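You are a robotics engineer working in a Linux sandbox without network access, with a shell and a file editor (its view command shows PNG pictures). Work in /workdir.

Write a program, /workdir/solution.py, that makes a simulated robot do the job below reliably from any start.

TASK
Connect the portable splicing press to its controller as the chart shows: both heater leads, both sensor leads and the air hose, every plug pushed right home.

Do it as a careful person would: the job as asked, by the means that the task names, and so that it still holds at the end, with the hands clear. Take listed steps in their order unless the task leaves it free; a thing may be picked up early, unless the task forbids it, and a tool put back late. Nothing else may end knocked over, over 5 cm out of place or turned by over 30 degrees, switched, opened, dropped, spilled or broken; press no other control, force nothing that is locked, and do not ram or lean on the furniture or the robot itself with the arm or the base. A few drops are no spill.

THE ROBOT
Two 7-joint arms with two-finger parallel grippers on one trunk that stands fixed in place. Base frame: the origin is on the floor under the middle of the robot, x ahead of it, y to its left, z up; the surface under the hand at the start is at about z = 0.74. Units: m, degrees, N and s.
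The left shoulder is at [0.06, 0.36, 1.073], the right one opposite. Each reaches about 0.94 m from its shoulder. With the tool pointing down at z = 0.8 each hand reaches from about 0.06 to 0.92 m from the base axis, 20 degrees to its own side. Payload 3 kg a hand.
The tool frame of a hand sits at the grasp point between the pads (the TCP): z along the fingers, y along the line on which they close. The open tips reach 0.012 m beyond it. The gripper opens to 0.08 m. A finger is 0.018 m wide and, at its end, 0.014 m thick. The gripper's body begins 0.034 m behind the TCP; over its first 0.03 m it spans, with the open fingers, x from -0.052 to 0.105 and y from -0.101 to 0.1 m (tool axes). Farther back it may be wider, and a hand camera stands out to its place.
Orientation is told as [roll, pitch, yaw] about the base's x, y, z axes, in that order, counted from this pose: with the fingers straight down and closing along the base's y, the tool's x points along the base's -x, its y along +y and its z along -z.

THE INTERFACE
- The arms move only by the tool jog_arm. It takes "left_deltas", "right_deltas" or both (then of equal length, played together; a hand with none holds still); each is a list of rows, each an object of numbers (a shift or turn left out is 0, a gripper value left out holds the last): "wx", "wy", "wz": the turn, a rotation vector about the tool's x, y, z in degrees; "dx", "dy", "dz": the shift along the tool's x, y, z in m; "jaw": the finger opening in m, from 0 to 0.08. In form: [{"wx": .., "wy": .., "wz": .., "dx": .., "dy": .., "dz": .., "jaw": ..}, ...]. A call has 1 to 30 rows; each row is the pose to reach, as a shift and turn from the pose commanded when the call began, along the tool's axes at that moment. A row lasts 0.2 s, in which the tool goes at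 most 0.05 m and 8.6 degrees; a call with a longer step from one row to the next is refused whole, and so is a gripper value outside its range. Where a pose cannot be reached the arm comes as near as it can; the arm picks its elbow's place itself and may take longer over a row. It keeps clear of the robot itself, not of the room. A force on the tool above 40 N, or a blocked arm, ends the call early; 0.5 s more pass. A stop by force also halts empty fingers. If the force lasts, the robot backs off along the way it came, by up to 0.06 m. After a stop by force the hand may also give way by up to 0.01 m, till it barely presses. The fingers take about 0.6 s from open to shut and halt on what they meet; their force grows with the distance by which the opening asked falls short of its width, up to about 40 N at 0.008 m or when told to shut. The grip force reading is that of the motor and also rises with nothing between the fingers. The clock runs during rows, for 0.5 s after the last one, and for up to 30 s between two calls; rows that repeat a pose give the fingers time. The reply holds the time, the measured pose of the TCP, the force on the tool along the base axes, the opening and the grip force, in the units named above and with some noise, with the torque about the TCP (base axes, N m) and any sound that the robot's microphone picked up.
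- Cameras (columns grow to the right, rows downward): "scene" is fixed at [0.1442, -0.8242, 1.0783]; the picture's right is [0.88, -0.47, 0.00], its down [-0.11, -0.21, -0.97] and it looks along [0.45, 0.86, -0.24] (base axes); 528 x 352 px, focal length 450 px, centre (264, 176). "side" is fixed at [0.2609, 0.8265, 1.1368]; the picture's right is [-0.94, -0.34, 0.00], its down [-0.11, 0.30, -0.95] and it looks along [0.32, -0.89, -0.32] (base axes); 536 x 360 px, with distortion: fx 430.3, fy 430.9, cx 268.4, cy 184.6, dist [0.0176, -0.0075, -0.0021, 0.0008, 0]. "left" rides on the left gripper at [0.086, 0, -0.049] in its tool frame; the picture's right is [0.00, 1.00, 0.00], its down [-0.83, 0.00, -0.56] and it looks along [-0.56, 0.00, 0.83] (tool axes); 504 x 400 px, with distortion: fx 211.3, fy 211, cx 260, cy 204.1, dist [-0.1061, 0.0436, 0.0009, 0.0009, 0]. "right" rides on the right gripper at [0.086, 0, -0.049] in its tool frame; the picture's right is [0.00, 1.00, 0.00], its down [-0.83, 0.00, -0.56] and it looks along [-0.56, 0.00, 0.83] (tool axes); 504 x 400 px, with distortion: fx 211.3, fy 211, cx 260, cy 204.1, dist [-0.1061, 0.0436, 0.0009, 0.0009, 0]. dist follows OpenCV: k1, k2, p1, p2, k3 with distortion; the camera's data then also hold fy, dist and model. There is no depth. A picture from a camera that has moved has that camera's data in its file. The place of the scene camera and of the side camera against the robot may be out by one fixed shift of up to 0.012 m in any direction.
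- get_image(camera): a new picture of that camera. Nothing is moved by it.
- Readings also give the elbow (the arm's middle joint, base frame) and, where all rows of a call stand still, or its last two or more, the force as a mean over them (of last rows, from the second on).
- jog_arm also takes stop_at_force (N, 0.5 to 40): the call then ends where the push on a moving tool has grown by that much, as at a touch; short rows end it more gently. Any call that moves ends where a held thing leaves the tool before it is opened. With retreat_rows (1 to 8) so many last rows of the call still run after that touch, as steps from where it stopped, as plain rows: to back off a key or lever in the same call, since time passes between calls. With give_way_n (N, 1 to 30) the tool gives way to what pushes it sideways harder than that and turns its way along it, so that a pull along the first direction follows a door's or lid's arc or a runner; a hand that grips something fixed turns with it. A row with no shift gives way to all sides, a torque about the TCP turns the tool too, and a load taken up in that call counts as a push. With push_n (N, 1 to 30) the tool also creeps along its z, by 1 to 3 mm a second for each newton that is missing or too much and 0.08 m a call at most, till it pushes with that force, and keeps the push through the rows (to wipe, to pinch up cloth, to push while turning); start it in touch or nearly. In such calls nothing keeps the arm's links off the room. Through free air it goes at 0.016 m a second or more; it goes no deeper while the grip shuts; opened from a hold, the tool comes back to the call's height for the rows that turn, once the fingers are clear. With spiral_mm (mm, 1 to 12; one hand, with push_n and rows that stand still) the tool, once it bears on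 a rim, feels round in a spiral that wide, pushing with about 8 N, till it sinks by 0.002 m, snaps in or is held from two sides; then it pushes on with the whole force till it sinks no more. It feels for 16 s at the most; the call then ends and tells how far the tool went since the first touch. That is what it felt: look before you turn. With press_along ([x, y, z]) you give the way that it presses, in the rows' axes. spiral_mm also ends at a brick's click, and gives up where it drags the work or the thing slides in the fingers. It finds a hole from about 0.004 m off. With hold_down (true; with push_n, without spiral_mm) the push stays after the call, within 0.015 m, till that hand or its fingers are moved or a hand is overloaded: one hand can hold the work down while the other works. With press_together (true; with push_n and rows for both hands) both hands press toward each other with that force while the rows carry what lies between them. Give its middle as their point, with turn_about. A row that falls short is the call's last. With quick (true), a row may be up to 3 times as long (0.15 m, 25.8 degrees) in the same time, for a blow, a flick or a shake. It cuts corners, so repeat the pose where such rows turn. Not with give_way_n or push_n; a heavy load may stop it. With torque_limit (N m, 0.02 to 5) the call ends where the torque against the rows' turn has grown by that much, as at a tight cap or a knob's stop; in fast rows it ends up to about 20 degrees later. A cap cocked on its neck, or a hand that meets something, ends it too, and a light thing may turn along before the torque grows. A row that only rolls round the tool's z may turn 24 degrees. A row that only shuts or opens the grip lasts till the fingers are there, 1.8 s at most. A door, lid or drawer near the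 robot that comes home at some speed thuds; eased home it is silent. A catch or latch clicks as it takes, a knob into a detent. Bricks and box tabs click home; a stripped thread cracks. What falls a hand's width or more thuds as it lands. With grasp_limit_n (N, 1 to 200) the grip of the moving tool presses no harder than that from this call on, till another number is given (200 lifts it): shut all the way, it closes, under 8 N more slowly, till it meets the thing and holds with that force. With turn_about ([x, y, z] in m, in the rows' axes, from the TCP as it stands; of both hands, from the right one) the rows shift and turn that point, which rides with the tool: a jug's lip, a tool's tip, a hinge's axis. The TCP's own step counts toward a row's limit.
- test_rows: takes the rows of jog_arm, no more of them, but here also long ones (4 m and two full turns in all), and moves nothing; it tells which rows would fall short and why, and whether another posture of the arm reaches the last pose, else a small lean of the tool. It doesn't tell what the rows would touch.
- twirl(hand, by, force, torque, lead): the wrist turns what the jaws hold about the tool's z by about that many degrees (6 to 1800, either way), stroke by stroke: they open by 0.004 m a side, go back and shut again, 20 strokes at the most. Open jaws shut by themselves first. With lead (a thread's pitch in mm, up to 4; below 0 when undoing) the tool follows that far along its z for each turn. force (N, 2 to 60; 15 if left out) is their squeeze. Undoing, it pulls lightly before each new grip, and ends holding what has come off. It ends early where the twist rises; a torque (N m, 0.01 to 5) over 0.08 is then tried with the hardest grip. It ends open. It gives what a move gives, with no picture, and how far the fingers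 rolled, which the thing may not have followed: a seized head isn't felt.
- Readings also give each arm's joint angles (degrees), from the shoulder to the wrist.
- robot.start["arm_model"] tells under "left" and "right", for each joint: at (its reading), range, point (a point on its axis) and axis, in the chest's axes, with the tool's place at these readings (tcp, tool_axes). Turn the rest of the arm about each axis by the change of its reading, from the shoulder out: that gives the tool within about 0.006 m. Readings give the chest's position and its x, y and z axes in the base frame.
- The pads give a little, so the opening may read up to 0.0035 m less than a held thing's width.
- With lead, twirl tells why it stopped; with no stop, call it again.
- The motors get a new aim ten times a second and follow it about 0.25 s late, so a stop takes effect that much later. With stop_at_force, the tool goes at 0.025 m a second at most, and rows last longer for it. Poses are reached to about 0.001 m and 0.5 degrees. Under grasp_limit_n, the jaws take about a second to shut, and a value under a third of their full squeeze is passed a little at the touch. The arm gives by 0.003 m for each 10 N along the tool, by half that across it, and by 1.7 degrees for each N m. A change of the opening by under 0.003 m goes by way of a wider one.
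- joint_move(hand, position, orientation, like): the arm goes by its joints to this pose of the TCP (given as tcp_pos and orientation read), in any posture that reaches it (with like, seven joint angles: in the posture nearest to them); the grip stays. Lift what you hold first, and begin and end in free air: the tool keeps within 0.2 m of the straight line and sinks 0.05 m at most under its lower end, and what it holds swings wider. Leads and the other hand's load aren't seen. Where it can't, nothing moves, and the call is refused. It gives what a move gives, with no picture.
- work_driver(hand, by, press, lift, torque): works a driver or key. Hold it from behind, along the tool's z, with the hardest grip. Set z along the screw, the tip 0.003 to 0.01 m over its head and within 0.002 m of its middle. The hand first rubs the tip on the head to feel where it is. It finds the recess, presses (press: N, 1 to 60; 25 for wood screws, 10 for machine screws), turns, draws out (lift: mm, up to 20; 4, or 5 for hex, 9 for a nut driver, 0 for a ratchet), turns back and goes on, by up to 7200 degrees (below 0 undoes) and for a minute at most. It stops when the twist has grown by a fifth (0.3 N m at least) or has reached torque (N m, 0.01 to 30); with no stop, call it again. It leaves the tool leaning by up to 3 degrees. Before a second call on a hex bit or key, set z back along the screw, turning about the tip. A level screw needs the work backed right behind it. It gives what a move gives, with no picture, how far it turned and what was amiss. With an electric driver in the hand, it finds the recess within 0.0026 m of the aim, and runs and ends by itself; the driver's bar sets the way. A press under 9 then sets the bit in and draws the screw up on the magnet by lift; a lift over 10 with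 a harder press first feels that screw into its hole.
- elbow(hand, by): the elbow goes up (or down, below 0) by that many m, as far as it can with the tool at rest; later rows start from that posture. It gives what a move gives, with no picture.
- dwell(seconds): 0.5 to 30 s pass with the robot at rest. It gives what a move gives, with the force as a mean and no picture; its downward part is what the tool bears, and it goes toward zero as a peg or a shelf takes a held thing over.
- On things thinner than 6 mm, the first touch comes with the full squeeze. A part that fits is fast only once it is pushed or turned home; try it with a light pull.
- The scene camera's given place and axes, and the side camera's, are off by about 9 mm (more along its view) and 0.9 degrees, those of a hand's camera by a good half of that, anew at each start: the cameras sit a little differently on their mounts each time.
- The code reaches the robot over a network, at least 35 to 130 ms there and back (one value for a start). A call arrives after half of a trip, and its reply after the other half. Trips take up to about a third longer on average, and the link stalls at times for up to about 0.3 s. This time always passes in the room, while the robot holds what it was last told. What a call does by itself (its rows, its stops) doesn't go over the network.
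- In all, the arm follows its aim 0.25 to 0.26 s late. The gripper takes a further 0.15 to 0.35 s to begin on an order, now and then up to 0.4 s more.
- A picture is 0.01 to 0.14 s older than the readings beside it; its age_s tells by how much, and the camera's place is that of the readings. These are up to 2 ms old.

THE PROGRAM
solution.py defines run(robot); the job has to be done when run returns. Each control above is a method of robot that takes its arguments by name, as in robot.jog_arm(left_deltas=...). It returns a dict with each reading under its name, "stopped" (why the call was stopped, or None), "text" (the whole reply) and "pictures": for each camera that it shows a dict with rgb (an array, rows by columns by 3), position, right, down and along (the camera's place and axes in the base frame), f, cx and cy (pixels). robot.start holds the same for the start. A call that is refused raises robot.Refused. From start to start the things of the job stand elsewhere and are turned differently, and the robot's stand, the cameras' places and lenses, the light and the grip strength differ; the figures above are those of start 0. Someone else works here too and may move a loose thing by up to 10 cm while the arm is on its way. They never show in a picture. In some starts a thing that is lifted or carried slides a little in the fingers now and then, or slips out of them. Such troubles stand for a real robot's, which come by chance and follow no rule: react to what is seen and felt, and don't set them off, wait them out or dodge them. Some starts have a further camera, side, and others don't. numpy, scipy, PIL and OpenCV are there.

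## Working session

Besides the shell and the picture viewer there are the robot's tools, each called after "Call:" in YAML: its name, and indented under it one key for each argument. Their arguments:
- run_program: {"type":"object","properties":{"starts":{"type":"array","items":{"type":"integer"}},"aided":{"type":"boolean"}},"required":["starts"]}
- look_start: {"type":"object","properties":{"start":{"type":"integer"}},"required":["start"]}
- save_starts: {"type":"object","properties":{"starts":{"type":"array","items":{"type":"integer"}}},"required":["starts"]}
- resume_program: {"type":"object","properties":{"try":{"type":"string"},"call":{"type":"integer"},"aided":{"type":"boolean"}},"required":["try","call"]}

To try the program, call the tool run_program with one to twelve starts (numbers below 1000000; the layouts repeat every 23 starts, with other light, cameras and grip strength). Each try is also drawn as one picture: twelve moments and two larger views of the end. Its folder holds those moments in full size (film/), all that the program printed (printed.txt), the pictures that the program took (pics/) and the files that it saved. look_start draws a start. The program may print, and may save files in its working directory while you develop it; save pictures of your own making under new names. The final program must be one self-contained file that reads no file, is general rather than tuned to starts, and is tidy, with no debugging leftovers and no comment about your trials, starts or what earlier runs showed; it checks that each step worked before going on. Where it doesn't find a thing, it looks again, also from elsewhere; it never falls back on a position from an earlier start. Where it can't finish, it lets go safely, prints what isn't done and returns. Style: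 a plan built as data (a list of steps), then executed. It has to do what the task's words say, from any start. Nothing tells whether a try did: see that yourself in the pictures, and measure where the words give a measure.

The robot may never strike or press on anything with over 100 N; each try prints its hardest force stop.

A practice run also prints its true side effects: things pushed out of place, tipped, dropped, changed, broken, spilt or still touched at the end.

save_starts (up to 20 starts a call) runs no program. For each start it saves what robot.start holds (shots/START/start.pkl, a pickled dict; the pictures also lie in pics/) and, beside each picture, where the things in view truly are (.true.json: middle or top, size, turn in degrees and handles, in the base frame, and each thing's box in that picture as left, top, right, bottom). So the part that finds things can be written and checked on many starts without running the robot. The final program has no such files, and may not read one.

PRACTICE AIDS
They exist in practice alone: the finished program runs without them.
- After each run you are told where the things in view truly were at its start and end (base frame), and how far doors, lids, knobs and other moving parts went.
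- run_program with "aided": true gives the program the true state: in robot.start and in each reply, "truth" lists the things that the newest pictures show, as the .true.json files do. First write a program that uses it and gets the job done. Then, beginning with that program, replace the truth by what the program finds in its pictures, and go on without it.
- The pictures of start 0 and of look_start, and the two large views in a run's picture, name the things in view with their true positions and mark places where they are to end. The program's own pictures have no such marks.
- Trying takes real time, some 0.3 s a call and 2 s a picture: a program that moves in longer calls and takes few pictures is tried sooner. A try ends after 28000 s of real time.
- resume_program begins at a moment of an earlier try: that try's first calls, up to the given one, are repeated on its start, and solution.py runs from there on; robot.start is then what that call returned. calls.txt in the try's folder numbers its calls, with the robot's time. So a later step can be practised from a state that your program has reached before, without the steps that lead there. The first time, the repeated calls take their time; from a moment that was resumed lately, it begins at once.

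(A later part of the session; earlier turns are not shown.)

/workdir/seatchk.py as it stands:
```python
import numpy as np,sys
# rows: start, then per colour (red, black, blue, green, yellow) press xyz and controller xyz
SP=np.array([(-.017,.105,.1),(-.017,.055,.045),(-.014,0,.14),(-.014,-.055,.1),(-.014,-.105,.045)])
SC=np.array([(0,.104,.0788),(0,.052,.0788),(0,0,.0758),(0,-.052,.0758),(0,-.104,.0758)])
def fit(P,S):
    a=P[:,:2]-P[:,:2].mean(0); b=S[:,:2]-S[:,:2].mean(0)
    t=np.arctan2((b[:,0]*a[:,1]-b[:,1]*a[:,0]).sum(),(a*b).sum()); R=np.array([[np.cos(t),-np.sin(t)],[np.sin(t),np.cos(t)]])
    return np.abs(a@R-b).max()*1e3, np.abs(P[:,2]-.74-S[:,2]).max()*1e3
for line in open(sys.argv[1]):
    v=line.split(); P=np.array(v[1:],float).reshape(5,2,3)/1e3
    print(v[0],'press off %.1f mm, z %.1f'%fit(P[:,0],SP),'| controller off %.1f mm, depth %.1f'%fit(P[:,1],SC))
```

View /workdir/runs/032_start156/film.png

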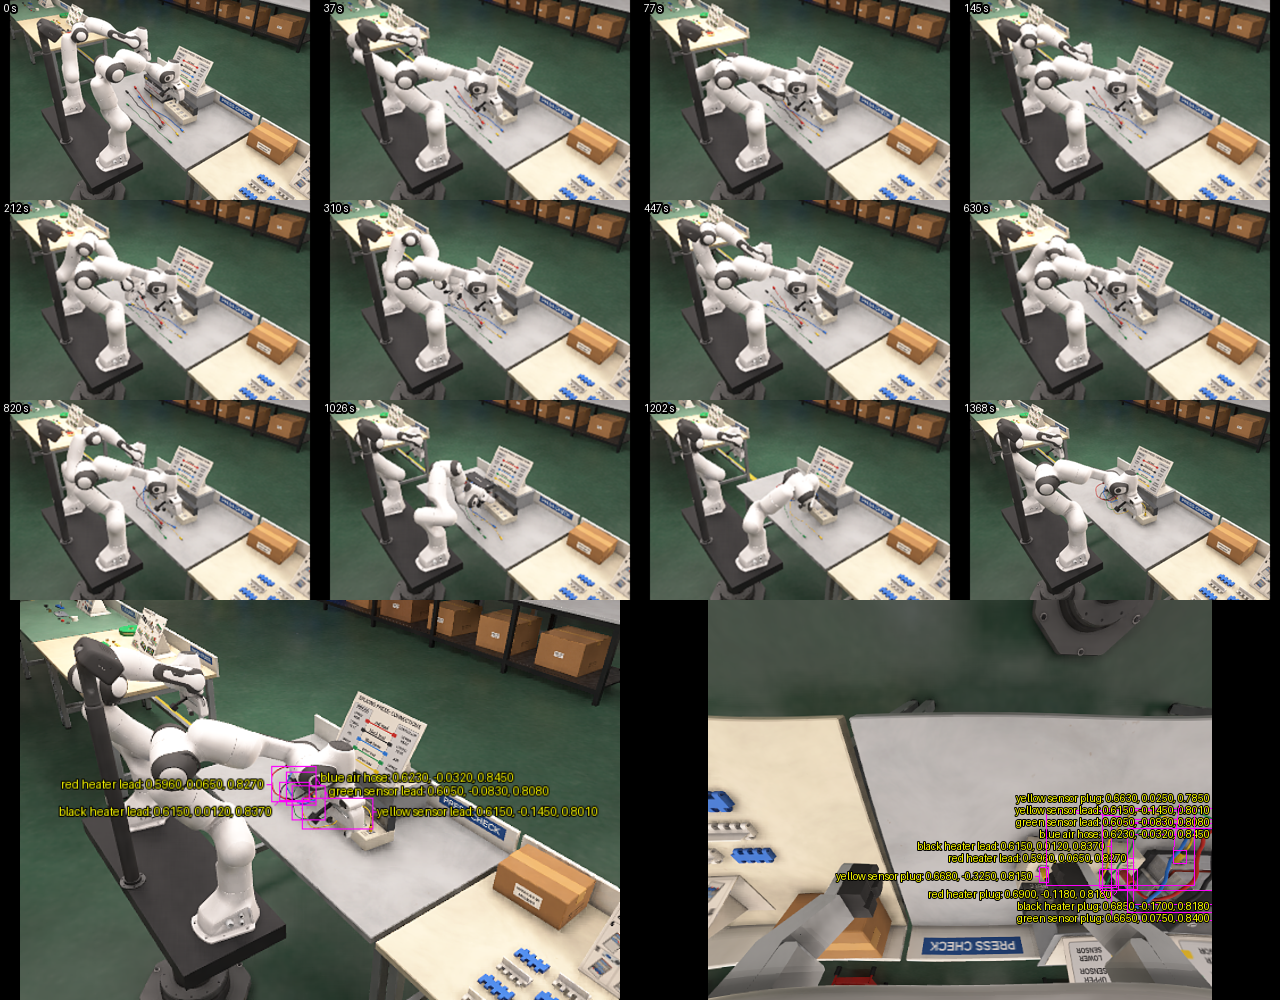

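Call:
run_program:
  starts: [162,163,187,165,166,167,168,169,170,171,172,210]
  aided: false

```text
start 162: the program ran to its end; ended at 1033 s after 509 calls; force stops 0; side effects: none; picture: runs/033_start162/film.png
truly, at the start (base frame, m): red heater lead middle [0.527, 0.011, 0.744]; red heater plug middle [0.518, 0.307, 0.75], turned 2.0 degrees; red heater plug middle [0.536, -0.285, 0.75], turned -178.0 degrees; black heater lead middle [0.445, -0.042, 0.745]; black heater plug middle [0.454, 0.254, 0.75], turned 180.0 degrees; black heater plug middle [0.467, -0.337, 0.75], turned 9.0 degrees; blue air hose middle [0.562, -0.082, 0.744]; blue air plug middle [0.556, 0.212, 0.748], turned -179.0 degrees; blue air plug middle [0.569, -0.375, 0.748], turned -179.0 degrees; green sensor lead middle [0.378, -0.114, 0.743]; green sensor plug middle [0.373, 0.179, 0.747], turned 1.0 degrees; green sensor plug middle [0.383, -0.408, 0.747], turned -179.0 degrees; yellow sensor lead middle [0.458, -0.207, 0.743]; yellow sensor plug middle [0.49, 0.082, 0.747], turned -4.0 degrees; yellow sensor plug middle [0.429, -0.498, 0.747], turned 176.0 degrees; portable splicing press middle [0.707, 0.109, 0.824], turned -100.0 degrees
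truly, at the end (base frame, m): red heater lead middle [0.599, 0.058, 0.813]; red heater plug middle [0.651, 0.225, 0.84], turned -95.0 degrees; red heater plug middle [0.718, -0.105, 0.818], turned -168.0 degrees; black heater lead middle [0.621, 0.007, 0.831]; black heater plug middle [0.642, 0.176, 0.785], turned -96.0 degrees; black heater plug middle [0.714, -0.157, 0.818], turned 176.0 degrees; blue air hose middle [0.621, -0.022, 0.831]; blue air plug middle [0.636, 0.122, 0.88], turned 76.0 degrees; blue air plug middle [0.709, -0.208, 0.815], turned 100.0 degrees; green sensor lead middle [0.615, -0.085, 0.802]; green sensor plug middle [0.626, 0.068, 0.84], turned -88.0 degrees; green sensor plug middle [0.704, -0.26, 0.815], turned 158.0 degrees; yellow sensor lead middle [0.614, -0.137, 0.795]; yellow sensor plug middle [0.617, 0.019, 0.785], turned -99.0 degrees; yellow sensor plug middle [0.7, -0.312, 0.815], turned 169.0 degrees

start 163: the program ran to its end; ended at 1161 s after 585 calls; force stops 0; side effects: none; picture: runs/033_start163/film.png
truly, at the start (base frame, m): red heater lead middle [0.553, 0.171, 0.745]; red heater plug middle [0.568, 0.467, 0.75], turned 175.0 degrees; red heater plug middle [0.545, -0.125, 0.75], turned -3.0 degrees; black heater lead middle [0.442, 0.111, 0.745]; black heater plug middle [0.447, 0.408, 0.75], turned -1.0 degrees; black heater plug middle [0.419, -0.184, 0.75], turned 174.0 degrees; blue air hose middle [0.579, 0.097, 0.745]; blue air plug middle [0.577, 0.391, 0.748], turned -180.0 degrees; blue air plug middle [0.579, -0.197, 0.748], turned -8.0 degrees; green sensor lead middle [0.422, -0.018, 0.743]; green sensor plug middle [0.383, 0.273, 0.747], turned 8.0 degrees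; green sensor plug middle [0.461, -0.308, 0.747], turned -177.0 degrees; yellow sensor lead middle [0.581, -0.061, 0.745]; yellow sensor plug middle [0.638, 0.142, 0.763], turned 65.0 degrees; yellow sensor plug middle [0.616, -0.348, 0.747], turned 6.0 degrees; press controller middle [0.697, -0.06, 0.806], turned -90.0 degrees
truly, at the end (base frame, m): red heater lead middle [0.586, 0.211, 0.808]; red heater plug middle [0.632, 0.38, 0.839], turned 90.0 degrees; red heater plug middle [0.675, 0.043, 0.818], turned -180.0 degrees; black heater lead middle [0.61, 0.166, 0.822]; black heater plug middle [0.633, 0.33, 0.785], turned 91.0 degrees; black heater plug middle [0.675, -0.008, 0.818], turned -145.0 degrees; blue air hose middle [0.611, 0.12, 0.822]; blue air plug middle [0.637, 0.275, 0.88], turned -85.0 degrees; blue air plug middle [0.675, -0.061, 0.815], turned 117.0 degrees; green sensor lead middle [0.606, 0.056, 0.813]; green sensor plug middle [0.638, 0.22, 0.84], turned -86.0 degrees; green sensor plug middle [0.676, -0.113, 0.815], turned 155.0 degrees; yellow sensor lead middle [0.596, 0.006, 0.795]; yellow sensor plug middle [0.639, 0.17, 0.785], turned 91.0 degrees; yellow sensor plug middle [0.676, -0.164, 0.815], turned 177.0 degrees
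there is no room to grip the yellow plug; trying again
the arm fell short of its goal; trying again

start 187: the program ran to its end; ended at 1093 s after 528 calls; force stops 0; side effects: none; picture: runs/033_start187/film.png
truly, at the start (base frame, m): red heater lead middle [0.609, 0.083, 0.744]; red heater plug middle [0.653, 0.376, 0.75], turned -9.0 degrees; red heater plug middle [0.564, -0.21, 0.75], turned 171.0 degrees; black heater lead middle [0.539, 0.078, 0.744]; black heater plug middle [0.578, 0.372, 0.75], turned -8.0 degrees; black heater plug middle [0.502, -0.216, 0.75], turned 173.0 degrees; blue air hose middle [0.755, -0.105, 0.744]; blue air plug middle [0.69, 0.182, 0.748], turned -167.0 degrees; blue air plug middle [0.82, -0.391, 0.748], turned -167.0 degrees; green sensor lead middle [0.466, 0.024, 0.743]; green sensor plug middle [0.495, 0.316, 0.747], turned -6.0 degrees; green sensor plug middle [0.436, -0.268, 0.747], turned 174.0 degrees; yellow sensor lead middle [0.505, -0.113, 0.745]; yellow sensor plug middle [0.659, 0.112, 0.747], turned 124.0 degrees; yellow sensor plug middle [0.437, -0.393, 0.747], turned -12.0 degrees; portable splicing press middle [0.788, 0.172, 0.824], turned -92.0 degrees
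truly, at the end (base frame, m): red heater lead middle [0.635, 0.125, 0.81]; red heater plug middle [0.716, 0.28, 0.839], turned -84.0 degrees; red heater plug middle [0.713, -0.044, 0.818], turned 142.0 degrees; black heater lead middle [0.646, 0.084, 0.871]; black heater plug middle [0.714, 0.23, 0.785], turned -89.0 degrees; black heater plug middle [0.718, -0.096, 0.818], turned 168.0 degrees; blue air hose middle [0.664, 0.026, 0.846]; blue air plug middle [0.715, 0.175, 0.879], turned -90.0 degrees; blue air plug middle [0.723, -0.148, 0.815], turned 97.0 degrees; green sensor lead middle [0.643, -0.017, 0.798]; green sensor plug middle [0.713, 0.12, 0.84], turned -3.0 degrees; green sensor plug middle [0.727, -0.2, 0.815], turned 168.0 degrees; yellow sensor lead middle [0.652, -0.056, 0.795]; yellow sensor plug middle [0.711, 0.07, 0.785], turned -93.0 degrees; yellow sensor plug middle [0.732, -0.251, 0.815], turned 166.0 degrees
the fingers missed the blue plug; trying again

start 165: the program ran to its end; ended at 1057 s after 491 calls; force stops 0; side effects: none; picture: runs/033_start165/film.png
truly, at the start (base frame, m): red heater lead middle [0.708, 0.141, 0.746]; red heater plug middle [0.698, 0.435, 0.75], turned -1.0 degrees; red heater plug middle [0.672, -0.147, 0.75], turned 163.0 degrees; black heater lead middle [0.585, 0.086, 0.745]; black heater plug middle [0.605, 0.381, 0.75], turned -5.0 degrees; black heater plug middle [0.595, -0.21, 0.75], turned -171.0 degrees; blue air hose middle [0.721, -0.002, 0.747]; blue air plug middle [0.712, 0.29, 0.748], turned -170.0 degrees; blue air plug middle [0.684, -0.291, 0.748], turned -13.0 degrees; green sensor lead middle [0.597, 0.195, 0.743]; green sensor plug middle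 [0.575, 0.483, 0.747], turned -176.0 degrees; green sensor plug middle [0.62, -0.093, 0.747], turned -8.0 degrees; yellow sensor lead middle [0.673, 0.023, 0.743]; yellow sensor plug middle [0.621, 0.308, 0.747], turned 5.0 degrees; yellow sensor plug middle [0.731, -0.261, 0.747], turned 178.0 degrees; portable splicing press middle [0.833, 0.244, 0.824], turned -97.0 degrees
truly, at the end (base frame, m): red heater lead middle [0.707, 0.19, 0.823]; red heater plug middle [0.772, 0.357, 0.84], turned -98.0 degrees; red heater plug middle [0.811, 0.011, 0.818], turned 36.0 degrees; black heater lead middle [0.729, 0.137, 0.837]; black heater plug middle [0.765, 0.308, 0.785], turned 82.0 degrees; black heater plug middle [0.815, -0.042, 0.818], turned 177.0 degrees; blue air hose middle [0.738, 0.084, 0.838]; blue air plug middle [0.761, 0.253, 0.88], turned -97.0 degrees; blue air plug middle [0.819, -0.093, 0.815], turned 52.0 degrees; green sensor lead middle [0.729, 0.035, 0.804]; green sensor plug middle [0.754, 0.198, 0.84], turned 82.0 degrees; green sensor plug middle [0.823, -0.145, 0.815], turned 160.0 degrees; yellow sensor lead middle [0.725, -0.008, 0.797]; yellow sensor plug middle [0.748, 0.149, 0.785], turned -176.0 degrees; yellow sensor plug middle [0.827, -0.197, 0.815], turned 170.0 degrees

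start 166: the program ran to its end; ended at 879 s after 408 calls; force stops 0; side effects: none; picture: runs/033_start166/film.png
truly, at the start (base frame, m): red heater lead middle [0.584, 0.138, 0.744]; red heater plug middle [0.584, 0.435, 0.75], turned 0.0 degrees; red heater plug middle [0.583, -0.158, 0.75], turned 180.0 degrees; black heater lead middle [0.504, 0.142, 0.744]; black heater plug middle [0.504, 0.439, 0.75], turned 0.0 degrees; black heater plug middle [0.503, -0.155, 0.75], turned 180.0 degrees; blue air hose middle [0.628, -0.025, 0.744]; blue air plug middle [0.611, 0.268, 0.748], turned -177.0 degrees; blue air plug middle [0.644, -0.318, 0.748], turned -177.0 degrees; green sensor lead middle [0.465, -0.016, 0.743]; green sensor plug middle [0.443, 0.276, 0.747], turned 4.0 degrees; green sensor plug middle [0.487, -0.309, 0.747], turned -176.0 degrees; yellow sensor lead middle [0.529, 0.06, 0.743]; yellow sensor plug middle [0.518, 0.353, 0.747], turned 2.0 degrees; yellow sensor plug middle [0.539, -0.234, 0.747], turned -178.0 degrees; portable splicing press middle [0.759, 0.261, 0.824], turned -82.0 degrees
truly, at the end (base frame, m): red heater lead middle [0.642, 0.179, 0.811]; red heater plug middle [0.67, 0.355, 0.84], turned -78.0 degrees; red heater plug middle [0.767, 0.03, 0.818], turned 162.0 degrees; black heater lead middle [0.673, 0.135, 0.823]; black heater plug middle [0.677, 0.305, 0.785], turned -78.0 degrees; black heater plug middle [0.755, -0.021, 0.818], turned -176.0 degrees; blue air hose middle [0.66, 0.106, 0.825]; blue air plug middle [0.687, 0.251, 0.88], turned -70.0 degrees; blue air plug middle [0.743, -0.071, 0.815], turned 94.0 degrees; green sensor lead middle [0.674, 0.051, 0.81];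 green sensor plug middle [0.695, 0.197, 0.84], turned -73.0 degrees; green sensor plug middle [0.73, -0.122, 0.815], turned 118.0 degrees; yellow sensor lead middle [0.645, 0.003, 0.79]; yellow sensor plug middle [0.701, 0.147, 0.785], turned -82.0 degrees; yellow sensor plug middle [0.718, -0.172, 0.815], turned 156.0 degrees

start 167: the program ran to its end; ended at 865 s after 399 calls; force stops 0; side effects: none; picture: runs/033_start167/film.png
truly, at the start (base frame, m): red heater lead middle [0.627, 0.051, 0.745]; red heater plug middle [0.628, 0.347, 0.75], turned -180.0 degrees; red heater plug middle [0.63, -0.246, 0.75], turned 1.0 degrees; black heater lead middle [0.533, 0.055, 0.746]; black heater plug middle [0.512, 0.35, 0.75], turned -177.0 degrees; black heater plug middle [0.604, -0.23, 0.75], turned 20.0 degrees; blue air hose middle [0.68, -0.065, 0.744]; blue air plug middle [0.656, 0.228, 0.748], turned -175.0 degrees; blue air plug middle [0.704, -0.357, 0.748], turned -176.0 degrees; green sensor lead middle [0.489, -0.015, 0.743]; green sensor plug middle [0.489, 0.279, 0.747], turned 0.0 degrees; green sensor plug middle [0.488, -0.308, 0.747], turned 180.0 degrees; yellow sensor lead middle [0.556, -0.044, 0.743]; yellow sensor plug middle [0.584, 0.248, 0.747], turned -5.0 degrees; yellow sensor plug middle [0.527, -0.336, 0.747], turned 0.0 degrees; press controller middle [0.811, -0.196, 0.806], turned -86.0 degrees
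truly, at the end (base frame, m): red heater lead middle [0.671, 0.07, 0.815]; red heater plug middle [0.727, 0.244, 0.84], turned -85.0 degrees; red heater plug middle [0.782, -0.093, 0.818], turned 148.0 degrees; black heater lead middle [0.696, 0.026, 0.826]; black heater plug middle [0.728, 0.195, 0.785], turned -83.0 degrees; black heater plug middle [0.786, -0.145, 0.818], turned 172.0 degrees; blue air hose middle [0.706, -0.02, 0.846]; blue air plug middle [0.732, 0.139, 0.88], turned 85.0 degrees; blue air plug middle [0.789, -0.197, 0.815], turned 134.0 degrees; green sensor lead middle [0.69, -0.075, 0.803]; green sensor plug middle [0.733, 0.085, 0.84], turned -76.0 degrees; green sensor plug middle [0.792, -0.249, 0.815], turned 172.0 degrees; yellow sensor lead middle [0.705, -0.121, 0.805]; yellow sensor plug middle [0.734, 0.035, 0.785], turned -89.0 degrees; yellow sensor plug middle [0.796, -0.301, 0.815], turned 141.0 degrees

start 168: the program ran to its end; ended at 903 s after 400 calls; force stops 0; side effects: none; picture: runs/033_start168/film.png
truly, at the start (base frame, m): red heater lead middle [0.7, -0.077, 0.745]; red heater plug middle [0.682, 0.216, 0.75], turned -6.0 degrees; red heater plug middle [0.73, -0.369, 0.75], turned -179.0 degrees; black heater lead middle [0.604, -0.063, 0.744]; black heater plug middle [0.606, 0.234, 0.75], turned -1.0 degrees; black heater plug middle [0.6, -0.359, 0.75], turned 179.0 degrees; blue air hose middle [0.714, 0.003, 0.744]; blue air plug middle [0.728, 0.297, 0.748], turned 179.0 degrees; blue air plug middle [0.692, -0.289, 0.748], turned 179.0 degrees; green sensor lead middle [0.569, -0.14, 0.743]; green sensor plug middle [0.568, 0.153, 0.747], turned 0.0 degrees; green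 sensor plug middle [0.57, -0.434, 0.747], turned -180.0 degrees; yellow sensor lead middle [0.642, -0.03, 0.743]; yellow sensor plug middle [0.642, 0.263, 0.747], turned 0.0 degrees; yellow sensor plug middle [0.642, -0.324, 0.747], turned 180.0 degrees; press controller middle [0.85, -0.175, 0.806], turned -90.0 degrees
truly, at the end (base frame, m): red heater lead middle [0.74, 0.08, 0.829]; red heater plug middle [0.753, 0.256, 0.839], turned -71.0 degrees; red heater plug middle [0.829, -0.071, 0.818], turned 136.0 degrees; black heater lead middle [0.752, 0.025, 0.828]; black heater plug middle [0.765, 0.207, 0.784], turned -61.0 degrees; black heater plug middle [0.828, -0.123, 0.818], turned 170.0 degrees; blue air hose middle [0.739, 0.01, 0.822]; blue air plug middle [0.782, 0.155, 0.88], turned 98.0 degrees; blue air plug middle [0.828, -0.175, 0.815], turned 161.0 degrees; green sensor lead middle [0.741, -0.056, 0.806]; green sensor plug middle [0.795, 0.102, 0.84], turned 102.0 degrees; green sensor plug middle [0.828, -0.227, 0.815], turned 174.0 degrees; yellow sensor lead middle [0.76, -0.067, 0.81]; yellow sensor plug middle [0.807, 0.053, 0.785], turned -75.0 degrees; yellow sensor plug middle [0.828, -0.279, 0.815], turned -133.0 degrees
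the fingers missed the red plug; trying again

start 169: the program ran to its end; ended at 1061 s after 482 calls; force stops 0; side effects: none; picture: runs/033_start169/film.png
truly, at the start (base frame, m): red heater lead middle [0.625, 0.111, 0.744]; red heater plug middle [0.654, 0.406, 0.75], turned -6.0 degrees; red heater plug middle [0.596, -0.184, 0.75], turned 174.0 degrees; black heater lead middle [0.542, 0.001, 0.745]; black heater plug middle [0.5, 0.294, 0.75], turned -173.0 degrees; black heater plug middle [0.59, -0.291, 0.75], turned 9.0 degrees; blue air hose middle [0.631, -0.083, 0.744]; blue air plug middle [0.664, 0.208, 0.748], turned 173.0 degrees; blue air plug middle [0.597, -0.375, 0.748], turned 173.0 degrees; green sensor lead middle [0.441, 0.022, 0.743]; green sensor plug middle [0.426, 0.315, 0.747], turned 3.0 degrees; green sensor plug middle [0.456, -0.271, 0.747], turned -177.0 degrees; yellow sensor lead middle [0.546, -0.091, 0.743]; yellow sensor plug middle [0.53, 0.2, 0.747], turned -168.0 degrees; yellow sensor plug middle [0.558, -0.383, 0.747], turned -178.0 degrees; portable splicing press middle [0.764, 0.137, 0.824], turned -91.0 degrees
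truly, at the end (base frame, m): red heater lead middle [0.634, 0.07, 0.812]; red heater plug middle [0.69, 0.243, 0.84], turned -89.0 degrees; red heater plug middle [0.741, -0.096, 0.818], turned 154.0 degrees; black heater lead middle [0.656, 0.028, 0.824]; black heater plug middle [0.69, 0.194, 0.785], turned -90.0 degrees; black heater plug middle [0.737, -0.148, 0.818], turned 156.0 degrees; blue air hose middle [0.663, -0.017, 0.839]; blue air plug middle [0.692, 0.138, 0.879], turned 84.0 degrees; blue air plug middle [0.733, -0.2, 0.815], turned 131.0 degrees; green sensor lead middle [0.662, -0.076, 0.808]; green sensor plug middle [0.691, 0.084, 0.84], turned -89.0 degrees; green sensor plug middle [0.729, -0.252, 0.815], turned 141.0 degrees; yellow sensor lead middle [0.641, -0.117, 0.791]; yellow sensor plug middle [0.69, 0.034, 0.785], turned 88.0 degrees; yellow sensor plug middle [0.724, -0.304, 0.815], turned 166.0 degrees

start 170: the program ran to its end; ended at 1193 s after 547 calls; force stops 0; side effects: none; picture: runs/033_start170/film.png
truly, at the start (base frame, m): red heater lead middle [0.671, 0.007, 0.744]; red heater plug middle [0.651, 0.303, 0.75], turned 4.0 degrees; red heater plug middle [0.691, -0.289, 0.75], turned -176.0 degrees; black heater lead middle [0.588, 0.019, 0.744]; black heater plug middle [0.56, 0.314, 0.75], turned 6.0 degrees; black heater plug middle [0.615, -0.276, 0.75], turned -175.0 degrees; blue air hose middle [0.742, -0.001, 0.744]; blue air plug middle [0.725, 0.292, 0.748], turned -177.0 degrees; blue air plug middle [0.759, -0.294, 0.748], turned -177.0 degrees; green sensor lead middle [0.558, -0.148, 0.743]; green sensor plug middle [0.541, 0.144, 0.747], turned 9.0 degrees; green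 sensor plug middle [0.556, -0.442, 0.747], turned 179.0 degrees; yellow sensor lead middle [0.649, -0.077, 0.743]; yellow sensor plug middle [0.62, 0.215, 0.747], turned 6.0 degrees; yellow sensor plug middle [0.676, -0.369, 0.747], turned -175.0 degrees; portable splicing press middle [0.819, 0.102, 0.824], turned -91.0 degrees
truly, at the end (base frame, m): red heater lead middle [0.729, 0.031, 0.814]; red heater plug middle [0.745, 0.208, 0.84], turned -85.0 degrees; red heater plug middle [0.865, -0.125, 0.818], turned -160.0 degrees; black heater lead middle [0.756, -0.018, 0.833]; black heater plug middle [0.744, 0.158, 0.785], turned -89.0 degrees; black heater plug middle [0.858, -0.175, 0.818], turned 160.0 degrees; blue air hose middle [0.754, -0.049, 0.831]; blue air plug middle [0.746, 0.103, 0.88], turned -85.0 degrees; blue air plug middle [0.851, -0.228, 0.815], turned 68.0 degrees; green sensor lead middle [0.751, -0.106, 0.803]; green sensor plug middle [0.745, 0.048, 0.84], turned -89.0 degrees; green sensor plug middle [0.844, -0.279, 0.815], turned 130.0 degrees; yellow sensor lead middle [0.742, -0.154, 0.79]; yellow sensor plug middle [0.744, -0.002, 0.785], turned 88.0 degrees; yellow sensor plug middle [0.836, -0.33, 0.815], turned -178.0 degrees
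there is no room to grip the blue plug; trying again
there is no room to grip the blue plug; trying again
there is no room to grip the blue plug; trying again
there is no room to grip the blue plug; trying again
there is no room to grip the blue plug; trying again
there is no room to grip the blue plug; trying again
there is no room to grip the blue plug; trying again
there is no room to grip the blue plug; trying again

start 171: the program ran to its end; ended at 832 s after 369 calls; force stops 0; side effects: none; picture: runs/033_start171/film.png
truly, at the start (base frame, m): red heater lead middle [0.639, 0.081, 0.744]; red heater plug middle [0.642, 0.378, 0.75], turned -1.0 degrees; red heater plug middle [0.636, -0.215, 0.75], turned 179.0 degrees; black heater lead middle [0.557, 0.077, 0.744]; black heater plug middle [0.557, 0.373, 0.75], turned 0.0 degrees; black heater plug middle [0.556, -0.22, 0.75], turned 180.0 degrees; blue air hose middle [0.696, 0.072, 0.744]; blue air plug middle [0.712, 0.365, 0.748], turned 177.0 degrees; blue air plug middle [0.68, -0.221, 0.748], turned 177.0 degrees; green sensor lead middle [0.501, 0.073, 0.743]; green sensor plug middle [0.514, 0.366, 0.747], turned -2.0 degrees; green sensor plug middle [0.488, -0.22, 0.747], turned 177.0 degrees; yellow sensor lead middle [0.595, 0.088, 0.743]; yellow sensor plug middle [0.601, 0.381, 0.747], turned -1.0 degrees; yellow sensor plug middle [0.59, -0.206, 0.747], turned 179.0 degrees; portable splicing press middle [0.84, 0.257, 0.824], turned -86.0 degrees
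truly, at the end (base frame, m): red heater lead middle [0.691, 0.194, 0.812]; red heater plug middle [0.757, 0.356, 0.84], turned -84.0 degrees; red heater plug middle [0.785, 0.036, 0.818], turned 137.0 degrees; black heater lead middle [0.717, 0.144, 0.835]; black heater plug middle [0.761, 0.306, 0.785], turned -83.0 degrees; black heater plug middle [0.78, -0.015, 0.818], turned 169.0 degrees; blue air hose middle [0.714, 0.111, 0.83]; blue air plug middle [0.768, 0.251, 0.88], turned 77.0 degrees; blue air plug middle [0.775, -0.067, 0.815], turned 129.0 degrees; green sensor lead middle [0.707, 0.054, 0.806]; green sensor plug middle [0.772, 0.196, 0.84], turned 72.0 degrees; green sensor plug middle [0.769, -0.119, 0.815], turned 157.0 degrees; yellow sensor lead middle [0.697, 0.022, 0.792]; yellow sensor plug middle [0.776, 0.147, 0.785], turned 92.0 degrees; yellow sensor plug middle [0.764, -0.171, 0.815], turned 154.0 degrees

start 172: the program ran to its end; ended at 782 s after 360 calls; force stops 0; side effects: none; picture: runs/033_start172/film.png
truly, at the start (base frame, m): red heater lead middle [0.626, 0.043, 0.744]; red heater plug middle [0.636, 0.34, 0.75], turned -2.0 degrees; red heater plug middle [0.617, -0.254, 0.75], turned -180.0 degrees; black heater lead middle [0.614, -0.096, 0.747]; black heater plug middle [0.548, 0.193, 0.75], turned -170.0 degrees; black heater plug middle [0.694, -0.382, 0.75], turned 16.0 degrees; blue air hose middle [0.681, -0.114, 0.745]; blue air plug middle [0.656, 0.174, 0.748], turned -162.0 degrees; blue air plug middle [0.626, -0.399, 0.748], turned -176.0 degrees; green sensor lead middle [0.515, 0.083, 0.743]; green sensor plug middle [0.541, 0.376, 0.747], turned -5.0 degrees; green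 sensor plug middle [0.49, -0.209, 0.747], turned 175.0 degrees; yellow sensor lead middle [0.58, -0.063, 0.743]; yellow sensor plug middle [0.604, 0.229, 0.747], turned -5.0 degrees; yellow sensor plug middle [0.557, -0.356, 0.747], turned 175.0 degrees; portable splicing press middle [0.808, 0.153, 0.824], turned -87.0 degrees
truly, at the end (base frame, m): red heater lead middle [0.673, 0.069, 0.818]; red heater plug middle [0.726, 0.253, 0.84], turned -83.0 degrees; red heater plug middle [0.784, -0.096, 0.818], turned 160.0 degrees; black heater lead middle [0.694, 0.029, 0.816]; black heater plug middle [0.729, 0.203, 0.785], turned 92.0 degrees; black heater plug middle [0.794, -0.148, 0.818], turned -146.0 degrees; blue air hose middle [0.711, -0.006, 0.842]; blue air plug middle [0.736, 0.149, 0.88], turned 94.0 degrees; blue air plug middle [0.804, -0.199, 0.815], turned -180.0 degrees; green sensor lead middle [0.712, -0.074, 0.806]; green sensor plug middle [0.739, 0.094, 0.84], turned 21.0 degrees; green sensor plug middle [0.813, -0.25, 0.815], turned 152.0 degrees; yellow sensor lead middle [0.714, -0.106, 0.802]; yellow sensor plug middle [0.742, 0.044, 0.785], turned 100.0 degrees; yellow sensor plug middle [0.823, -0.301, 0.815], turned -179.0 degrees

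start 210: the program ran to its end; ended at 1068 s after 504 calls; force stops 0; side effects: none; picture: runs/033_start210/film.png
truly, at the start (base frame, m): red heater lead middle [0.609, 0.083, 0.744]; red heater plug middle [0.653, 0.376, 0.75], turned -9.0 degrees; red heater plug middle [0.564, -0.21, 0.75], turned 171.0 degrees; black heater lead middle [0.539, 0.078, 0.744]; black heater plug middle [0.578, 0.371, 0.75], turned -8.0 degrees; black heater plug middle [0.502, -0.217, 0.75], turned 173.0 degrees; blue air hose middle [0.755, -0.105, 0.744]; blue air plug middle [0.69, 0.181, 0.748], turned -167.0 degrees; blue air plug middle [0.82, -0.391, 0.748], turned -167.0 degrees; green sensor lead middle [0.466, 0.024, 0.743]; green sensor plug middle [0.495, 0.316, 0.747], turned -6.0 degrees; green sensor plug middle [0.436, -0.268, 0.747], turned 174.0 degrees; yellow sensor lead middle [0.505, -0.113, 0.745]; yellow sensor plug middle [0.659, 0.112, 0.747], turned 124.0 degrees; yellow sensor plug middle [0.437, -0.393, 0.747], turned -12.0 degrees; portable splicing press middle [0.788, 0.172, 0.824], turned -92.0 degrees
truly, at the end (base frame, m): red heater lead middle [0.632, 0.124, 0.805]; red heater plug middle [0.717, 0.28, 0.84], turned -88.0 degrees; red heater plug middle [0.713, -0.044, 0.818], turned 145.0 degrees; black heater lead middle [0.642, 0.077, 0.808]; black heater plug middle [0.715, 0.23, 0.785], turned -88.0 degrees; black heater plug middle [0.717, -0.096, 0.818], turned 171.0 degrees; blue air hose middle [0.667, 0.024, 0.851]; blue air plug middle [0.715, 0.175, 0.88], turned -89.0 degrees; blue air plug middle [0.722, -0.148, 0.815], turned 101.0 degrees; green sensor lead middle [0.641, -0.018, 0.805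]; green sensor plug middle [0.713, 0.12, 0.84], turned 78.0 degrees; green sensor plug middle [0.727, -0.2, 0.815], turned 167.0 degrees; yellow sensor lead middle [0.653, -0.068, 0.798]; yellow sensor plug middle [0.711, 0.07, 0.785], turned -92.0 degrees; yellow sensor plug middle [0.732, -0.252, 0.815], turned 166.0 degrees
```

```bash
cd /workdir; cat > ends033.txt <<'EOF'
162 651 225 840 718 -105 818 642 176 785 714 -157 818 636 122 880 709 -208 815 626 68 840 704 -260 815 617 19 785 700 -312 815
163 632 380 839 675 43 818 633 330 785 675 -8 818 637 275 880 675 -61 815 638 220 840 676 -113 815 639 170 785 676 -164 815
187 716 280 839 713 -44 818 714 230 785 718 -96 818 715 175 879 723 -148 815 713 120 840 727 -200 815 711 70 785 732 -251 815
165 772 357 840 811 11 818 765 308 785 815 -42 818 761 253 880 819 -93 815 754 198 840 823 -145 815 748 149 785 827 -197 815
166 670 355 840 767 30 818 677 305 785 755 -21 818 687 251 880 743 -71 815 695 197 840 730 -122 815 701 147 785 718 -172 815
167 727 244 840 782 -93 818 728 195 785 786 -145 818 732 139 880 789 -197 815 733 85 840 792 -249 815 734 35 785 796 -301 815
168 753 256 839 829 -71 818 765 207 784 828 -123 818 782 155 880 828 -175 815 795 102 840 828 -227 815 807 53 785 828 -279 815
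169 690 243 840 741 -96 818 690 194 785 737 -148 818 692 138 879 733 -200 815 691 84 840 729 -252 815 690 34 785 724 -304 815
170 745 208 840 865 -125 818 744 158 785 858 -175 818 746 103 880 851 -228 815 745 48 840 844 -279 815 744 -2 785 836 -330 815
171 757 356 840 785 36 818 761 306 785 780 -15 818 768 251 880 775 -67 815 772 196 840 769 -119 815 776 147 785 764 -171 815
172 726 253 840 784 -96 818 729 203 785 794 -148 818 736 149 880 804 -199 815 739 94 840 813 -250 815 742 44 785 823 -301 815
210 717 280 840 713 -44 818 715 230 785 717 -96 818 715 175 880 722 -148 815 713 120 840 727 -200 815 711 70 785 732 -252 815
EOF
python seatchk.py ends033.txt; cat sf.py; cat segs.py; cat fin.py; python segs.py 033_start170 | cut -c1-200 | head -50
```

```text
162 press off 0.7 mm, z 0.0 | controller off 0.4 mm, depth 0.8
163 press off 0.1 mm, z 1.0 | controller off 0.6 mm, depth 0.8
187 press off 0.1 mm, z 1.0 | controller off 0.4 mm, depth 0.8
165 press off 0.4 mm, z 0.0 | controller off 0.6 mm, depth 0.8
166 press off 0.5 mm, z 0.0 | controller off 0.3 mm, depth 0.8
167 press off 0.6 mm, z 0.0 | controller off 0.4 mm, depth 0.8
168 press off 0.4 mm, z 1.0 | controller off 0.4 mm, depth 0.8
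169 press off 0.6 mm, z 1.0 | controller off 0.4 mm, depth 0.8
170 press off 0.0 mm, z 0.0 | controller off 0.9 mm, depth 0.8
171 press off 0.4 mm, z 0.0 | controller off 0.5 mm, depth 0.8
172 press off 0.4 mm, z 0.0 | controller off 0.7 mm, depth 0.8
210 press off 0.4 mm, z 0.0 | controller off 0.5 mm, depth 0.8
"""sf.py RUN_start n... : shows the pictures (final builds) nearest after these file numbers"""
import sys,glob,os
from tl import *
ims=[]
for a in sys.argv[1:]:
    if '_' in a:
        F=sorted(glob.glob('/workdir/runs/%s/pics/*.png'%a),key=lambda f:int(os.path.basename(f).split('_')[0])); continue
    f=next(f for f in F if int(os.path.basename(f).split('_')[0])>=int(a)); im=cv2.imread(f)[::-1,::-1,::-1].copy()[30:]
    cv2.putText(im,os.path.basename(f)[:-4],(5,im.shape[0]-8),0,0.6,(255,0,255),2); ims.append(im)
save('a',grid(ims,4 if len(ims)>6 else 3 if len(ims)>4 else 2))
"""segs.py RUN_start : pictures after which the hand did something (final builds)"""
import glob,os,json,sys
d='runs/'+sys.argv[1]
F=sorted(glob.glob(d+'/pics/*.json'),key=lambda f:int(os.path.basename(f).split('_')[0])); F=[f for f in F if not os.path.basename(f).startswith('000')]
C=[l.split() for l in open(d+'/calls.txt') if l[0].isdigit()]
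G=[i for i,c in enumerate(C) if c[3]=='get_image']
rows=[(int(os.path.basename(f).split('_')[0]),i+1,os.path.basename(f).split('_')[1][0],json.load(open(f))['position']) for f,i in zip(F,G)]
out=[]
for a,b in zip(rows,rows[1:]):
    n=sum(c[3]!='test_rows' for c in C[a[1]:b[1]-1])
    if n>4: out.append('%d%s(%.2f,%.2f):%d'%(a[0],a[2],a[3][0],a[3][1],n))
print(' '.join(out))
"""helpers to revive a final-build run offline"""
from dev import *
import glob,os,json,pickle
def files(run): return sorted([f for f in glob.glob('/workdir/runs/%s/pics/*.json'%run) if not os.path.basename(f).startswith('000')],key=num)
def num(f): return int(os.path.basename(f).split('_')[0])
def view_of(f,mount=np.zeros(6),jaw=OPEN):
    p=json.load(open(f)); p['rgb']=cv2.imread(f[:-4]+'png')[...,::-1].copy(); hand=os.path.basename(f).split('_')[1][:-5]
    fr=axes(p['along'],p['right'])@CAMERA.frame.T; pose=Pose(np.array(p['position'])-fr@CAMERA.position,fr)
    v=View(p,hand,mount,own_shadow(pose,jaw)); v.tool=pose; return v
class R0: start={}
def job_of(run):
    c='/tmp/job_%s.pkl'%run; j=Job(R0())
    if not os.path.exists(c):
        F=files(run)
        for name,hand in HAND_FOR.items():
            G=[f for f in F if hand in f]
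            k=next(k for k in range(5) if find_machine(view_of(G[k]),name,BENCH_Z,4)); m=j.machines[name]=find_machine(view_of(G[k]),name,BENCH_Z,4)
            j.sightings+=[(view_of(f),name,match_sockets(view_of(f),m,0.016)) for f in G[k+1:k+5]]
        j.calibrate(); pickle.dump(({k:(m.origin,m.yaw) for k,m in j.machines.items()},{h:a.mount for h,a in j.arms.items()}),open(c,'wb'))
    M,T=pickle.load(open(c,'rb')); j.machines={k:Machine(k,*v) for k,v in M.items()}
    for h in T: j.arms[h].mount=T[h]
    return j
def at(j,run,n):
    f=next(f for f in files(run) if num(f)>=n); return view_of(f,j.arms[os.path.basename(f).split('_')[1][:-5]].mount)
def seat(j,controller): j.seated={('press',c) for c in CHART}|{('controller',c) for c in controller}
49l(0.58,0.21):18 83l(0.54,0.14):14 111l(0.57,0.14):16 140l(0.56,0.31):19 172l(0.66,0.29):14 199l(0.67,0.39):15 226l(0.61,0.30):17 254r(0.69,-0.26):17 333r(0.61,-0.28):18 427r(0.73,-0.15):9 448r(0.73,
```

```bash
cd /workdir; python segs.py 033_start170; ls runs/033_start170/pics/*.png | sed 's/.*\///; s/.png//' | sort -n | tr '\n' ' ' | sed 's/_right/r/g; s/_left/l/g' | cut -c1-1500; python sf.py 033_start170 345 355 365 380 400 415 420 427 440 448
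```

```text
49l(0.58,0.21):18 83l(0.54,0.14):14 111l(0.57,0.14):16 140l(0.56,0.31):19 172l(0.66,0.29):14 199l(0.67,0.39):15 226l(0.61,0.30):17 254r(0.69,-0.26):17 333r(0.61,-0.28):18 427r(0.73,-0.15):9 448r(0.73,-0.15):10 470r(0.71,-0.16):10 490r(0.69,-0.15):13 515r(0.63,-0.23):19 544r(0.55,-0.43):20 574r(0.68,-0.42):18
000l 000r 000_scene 000_side 002r 005r 007r 010r 012r 014r 017l 020l 022l 025l 027l 029l 032l 036r 041l 046l 049l 076l 080l 083l 105l 108l 111l 134l 137l 140l 166l 169l 172l 193l 196l 199l 220l 223l 226l 248r 251r 254r 276r 281r 286r 289r 293r 298r 302r 306r 311r 314r 318r 324r 327r 330r 333r 356r 360r 365r 368r 370r 372r 374r 379r 384r 387r 391r 395r 398r 403r 408r 411r 413r 415r 417r 421r 427r 438r 443r 448r 461r 465r 470r 483r 487r 490r 508r 512r 515r 538r 541r 544r 568r 571r 574r 596r 600l 
```

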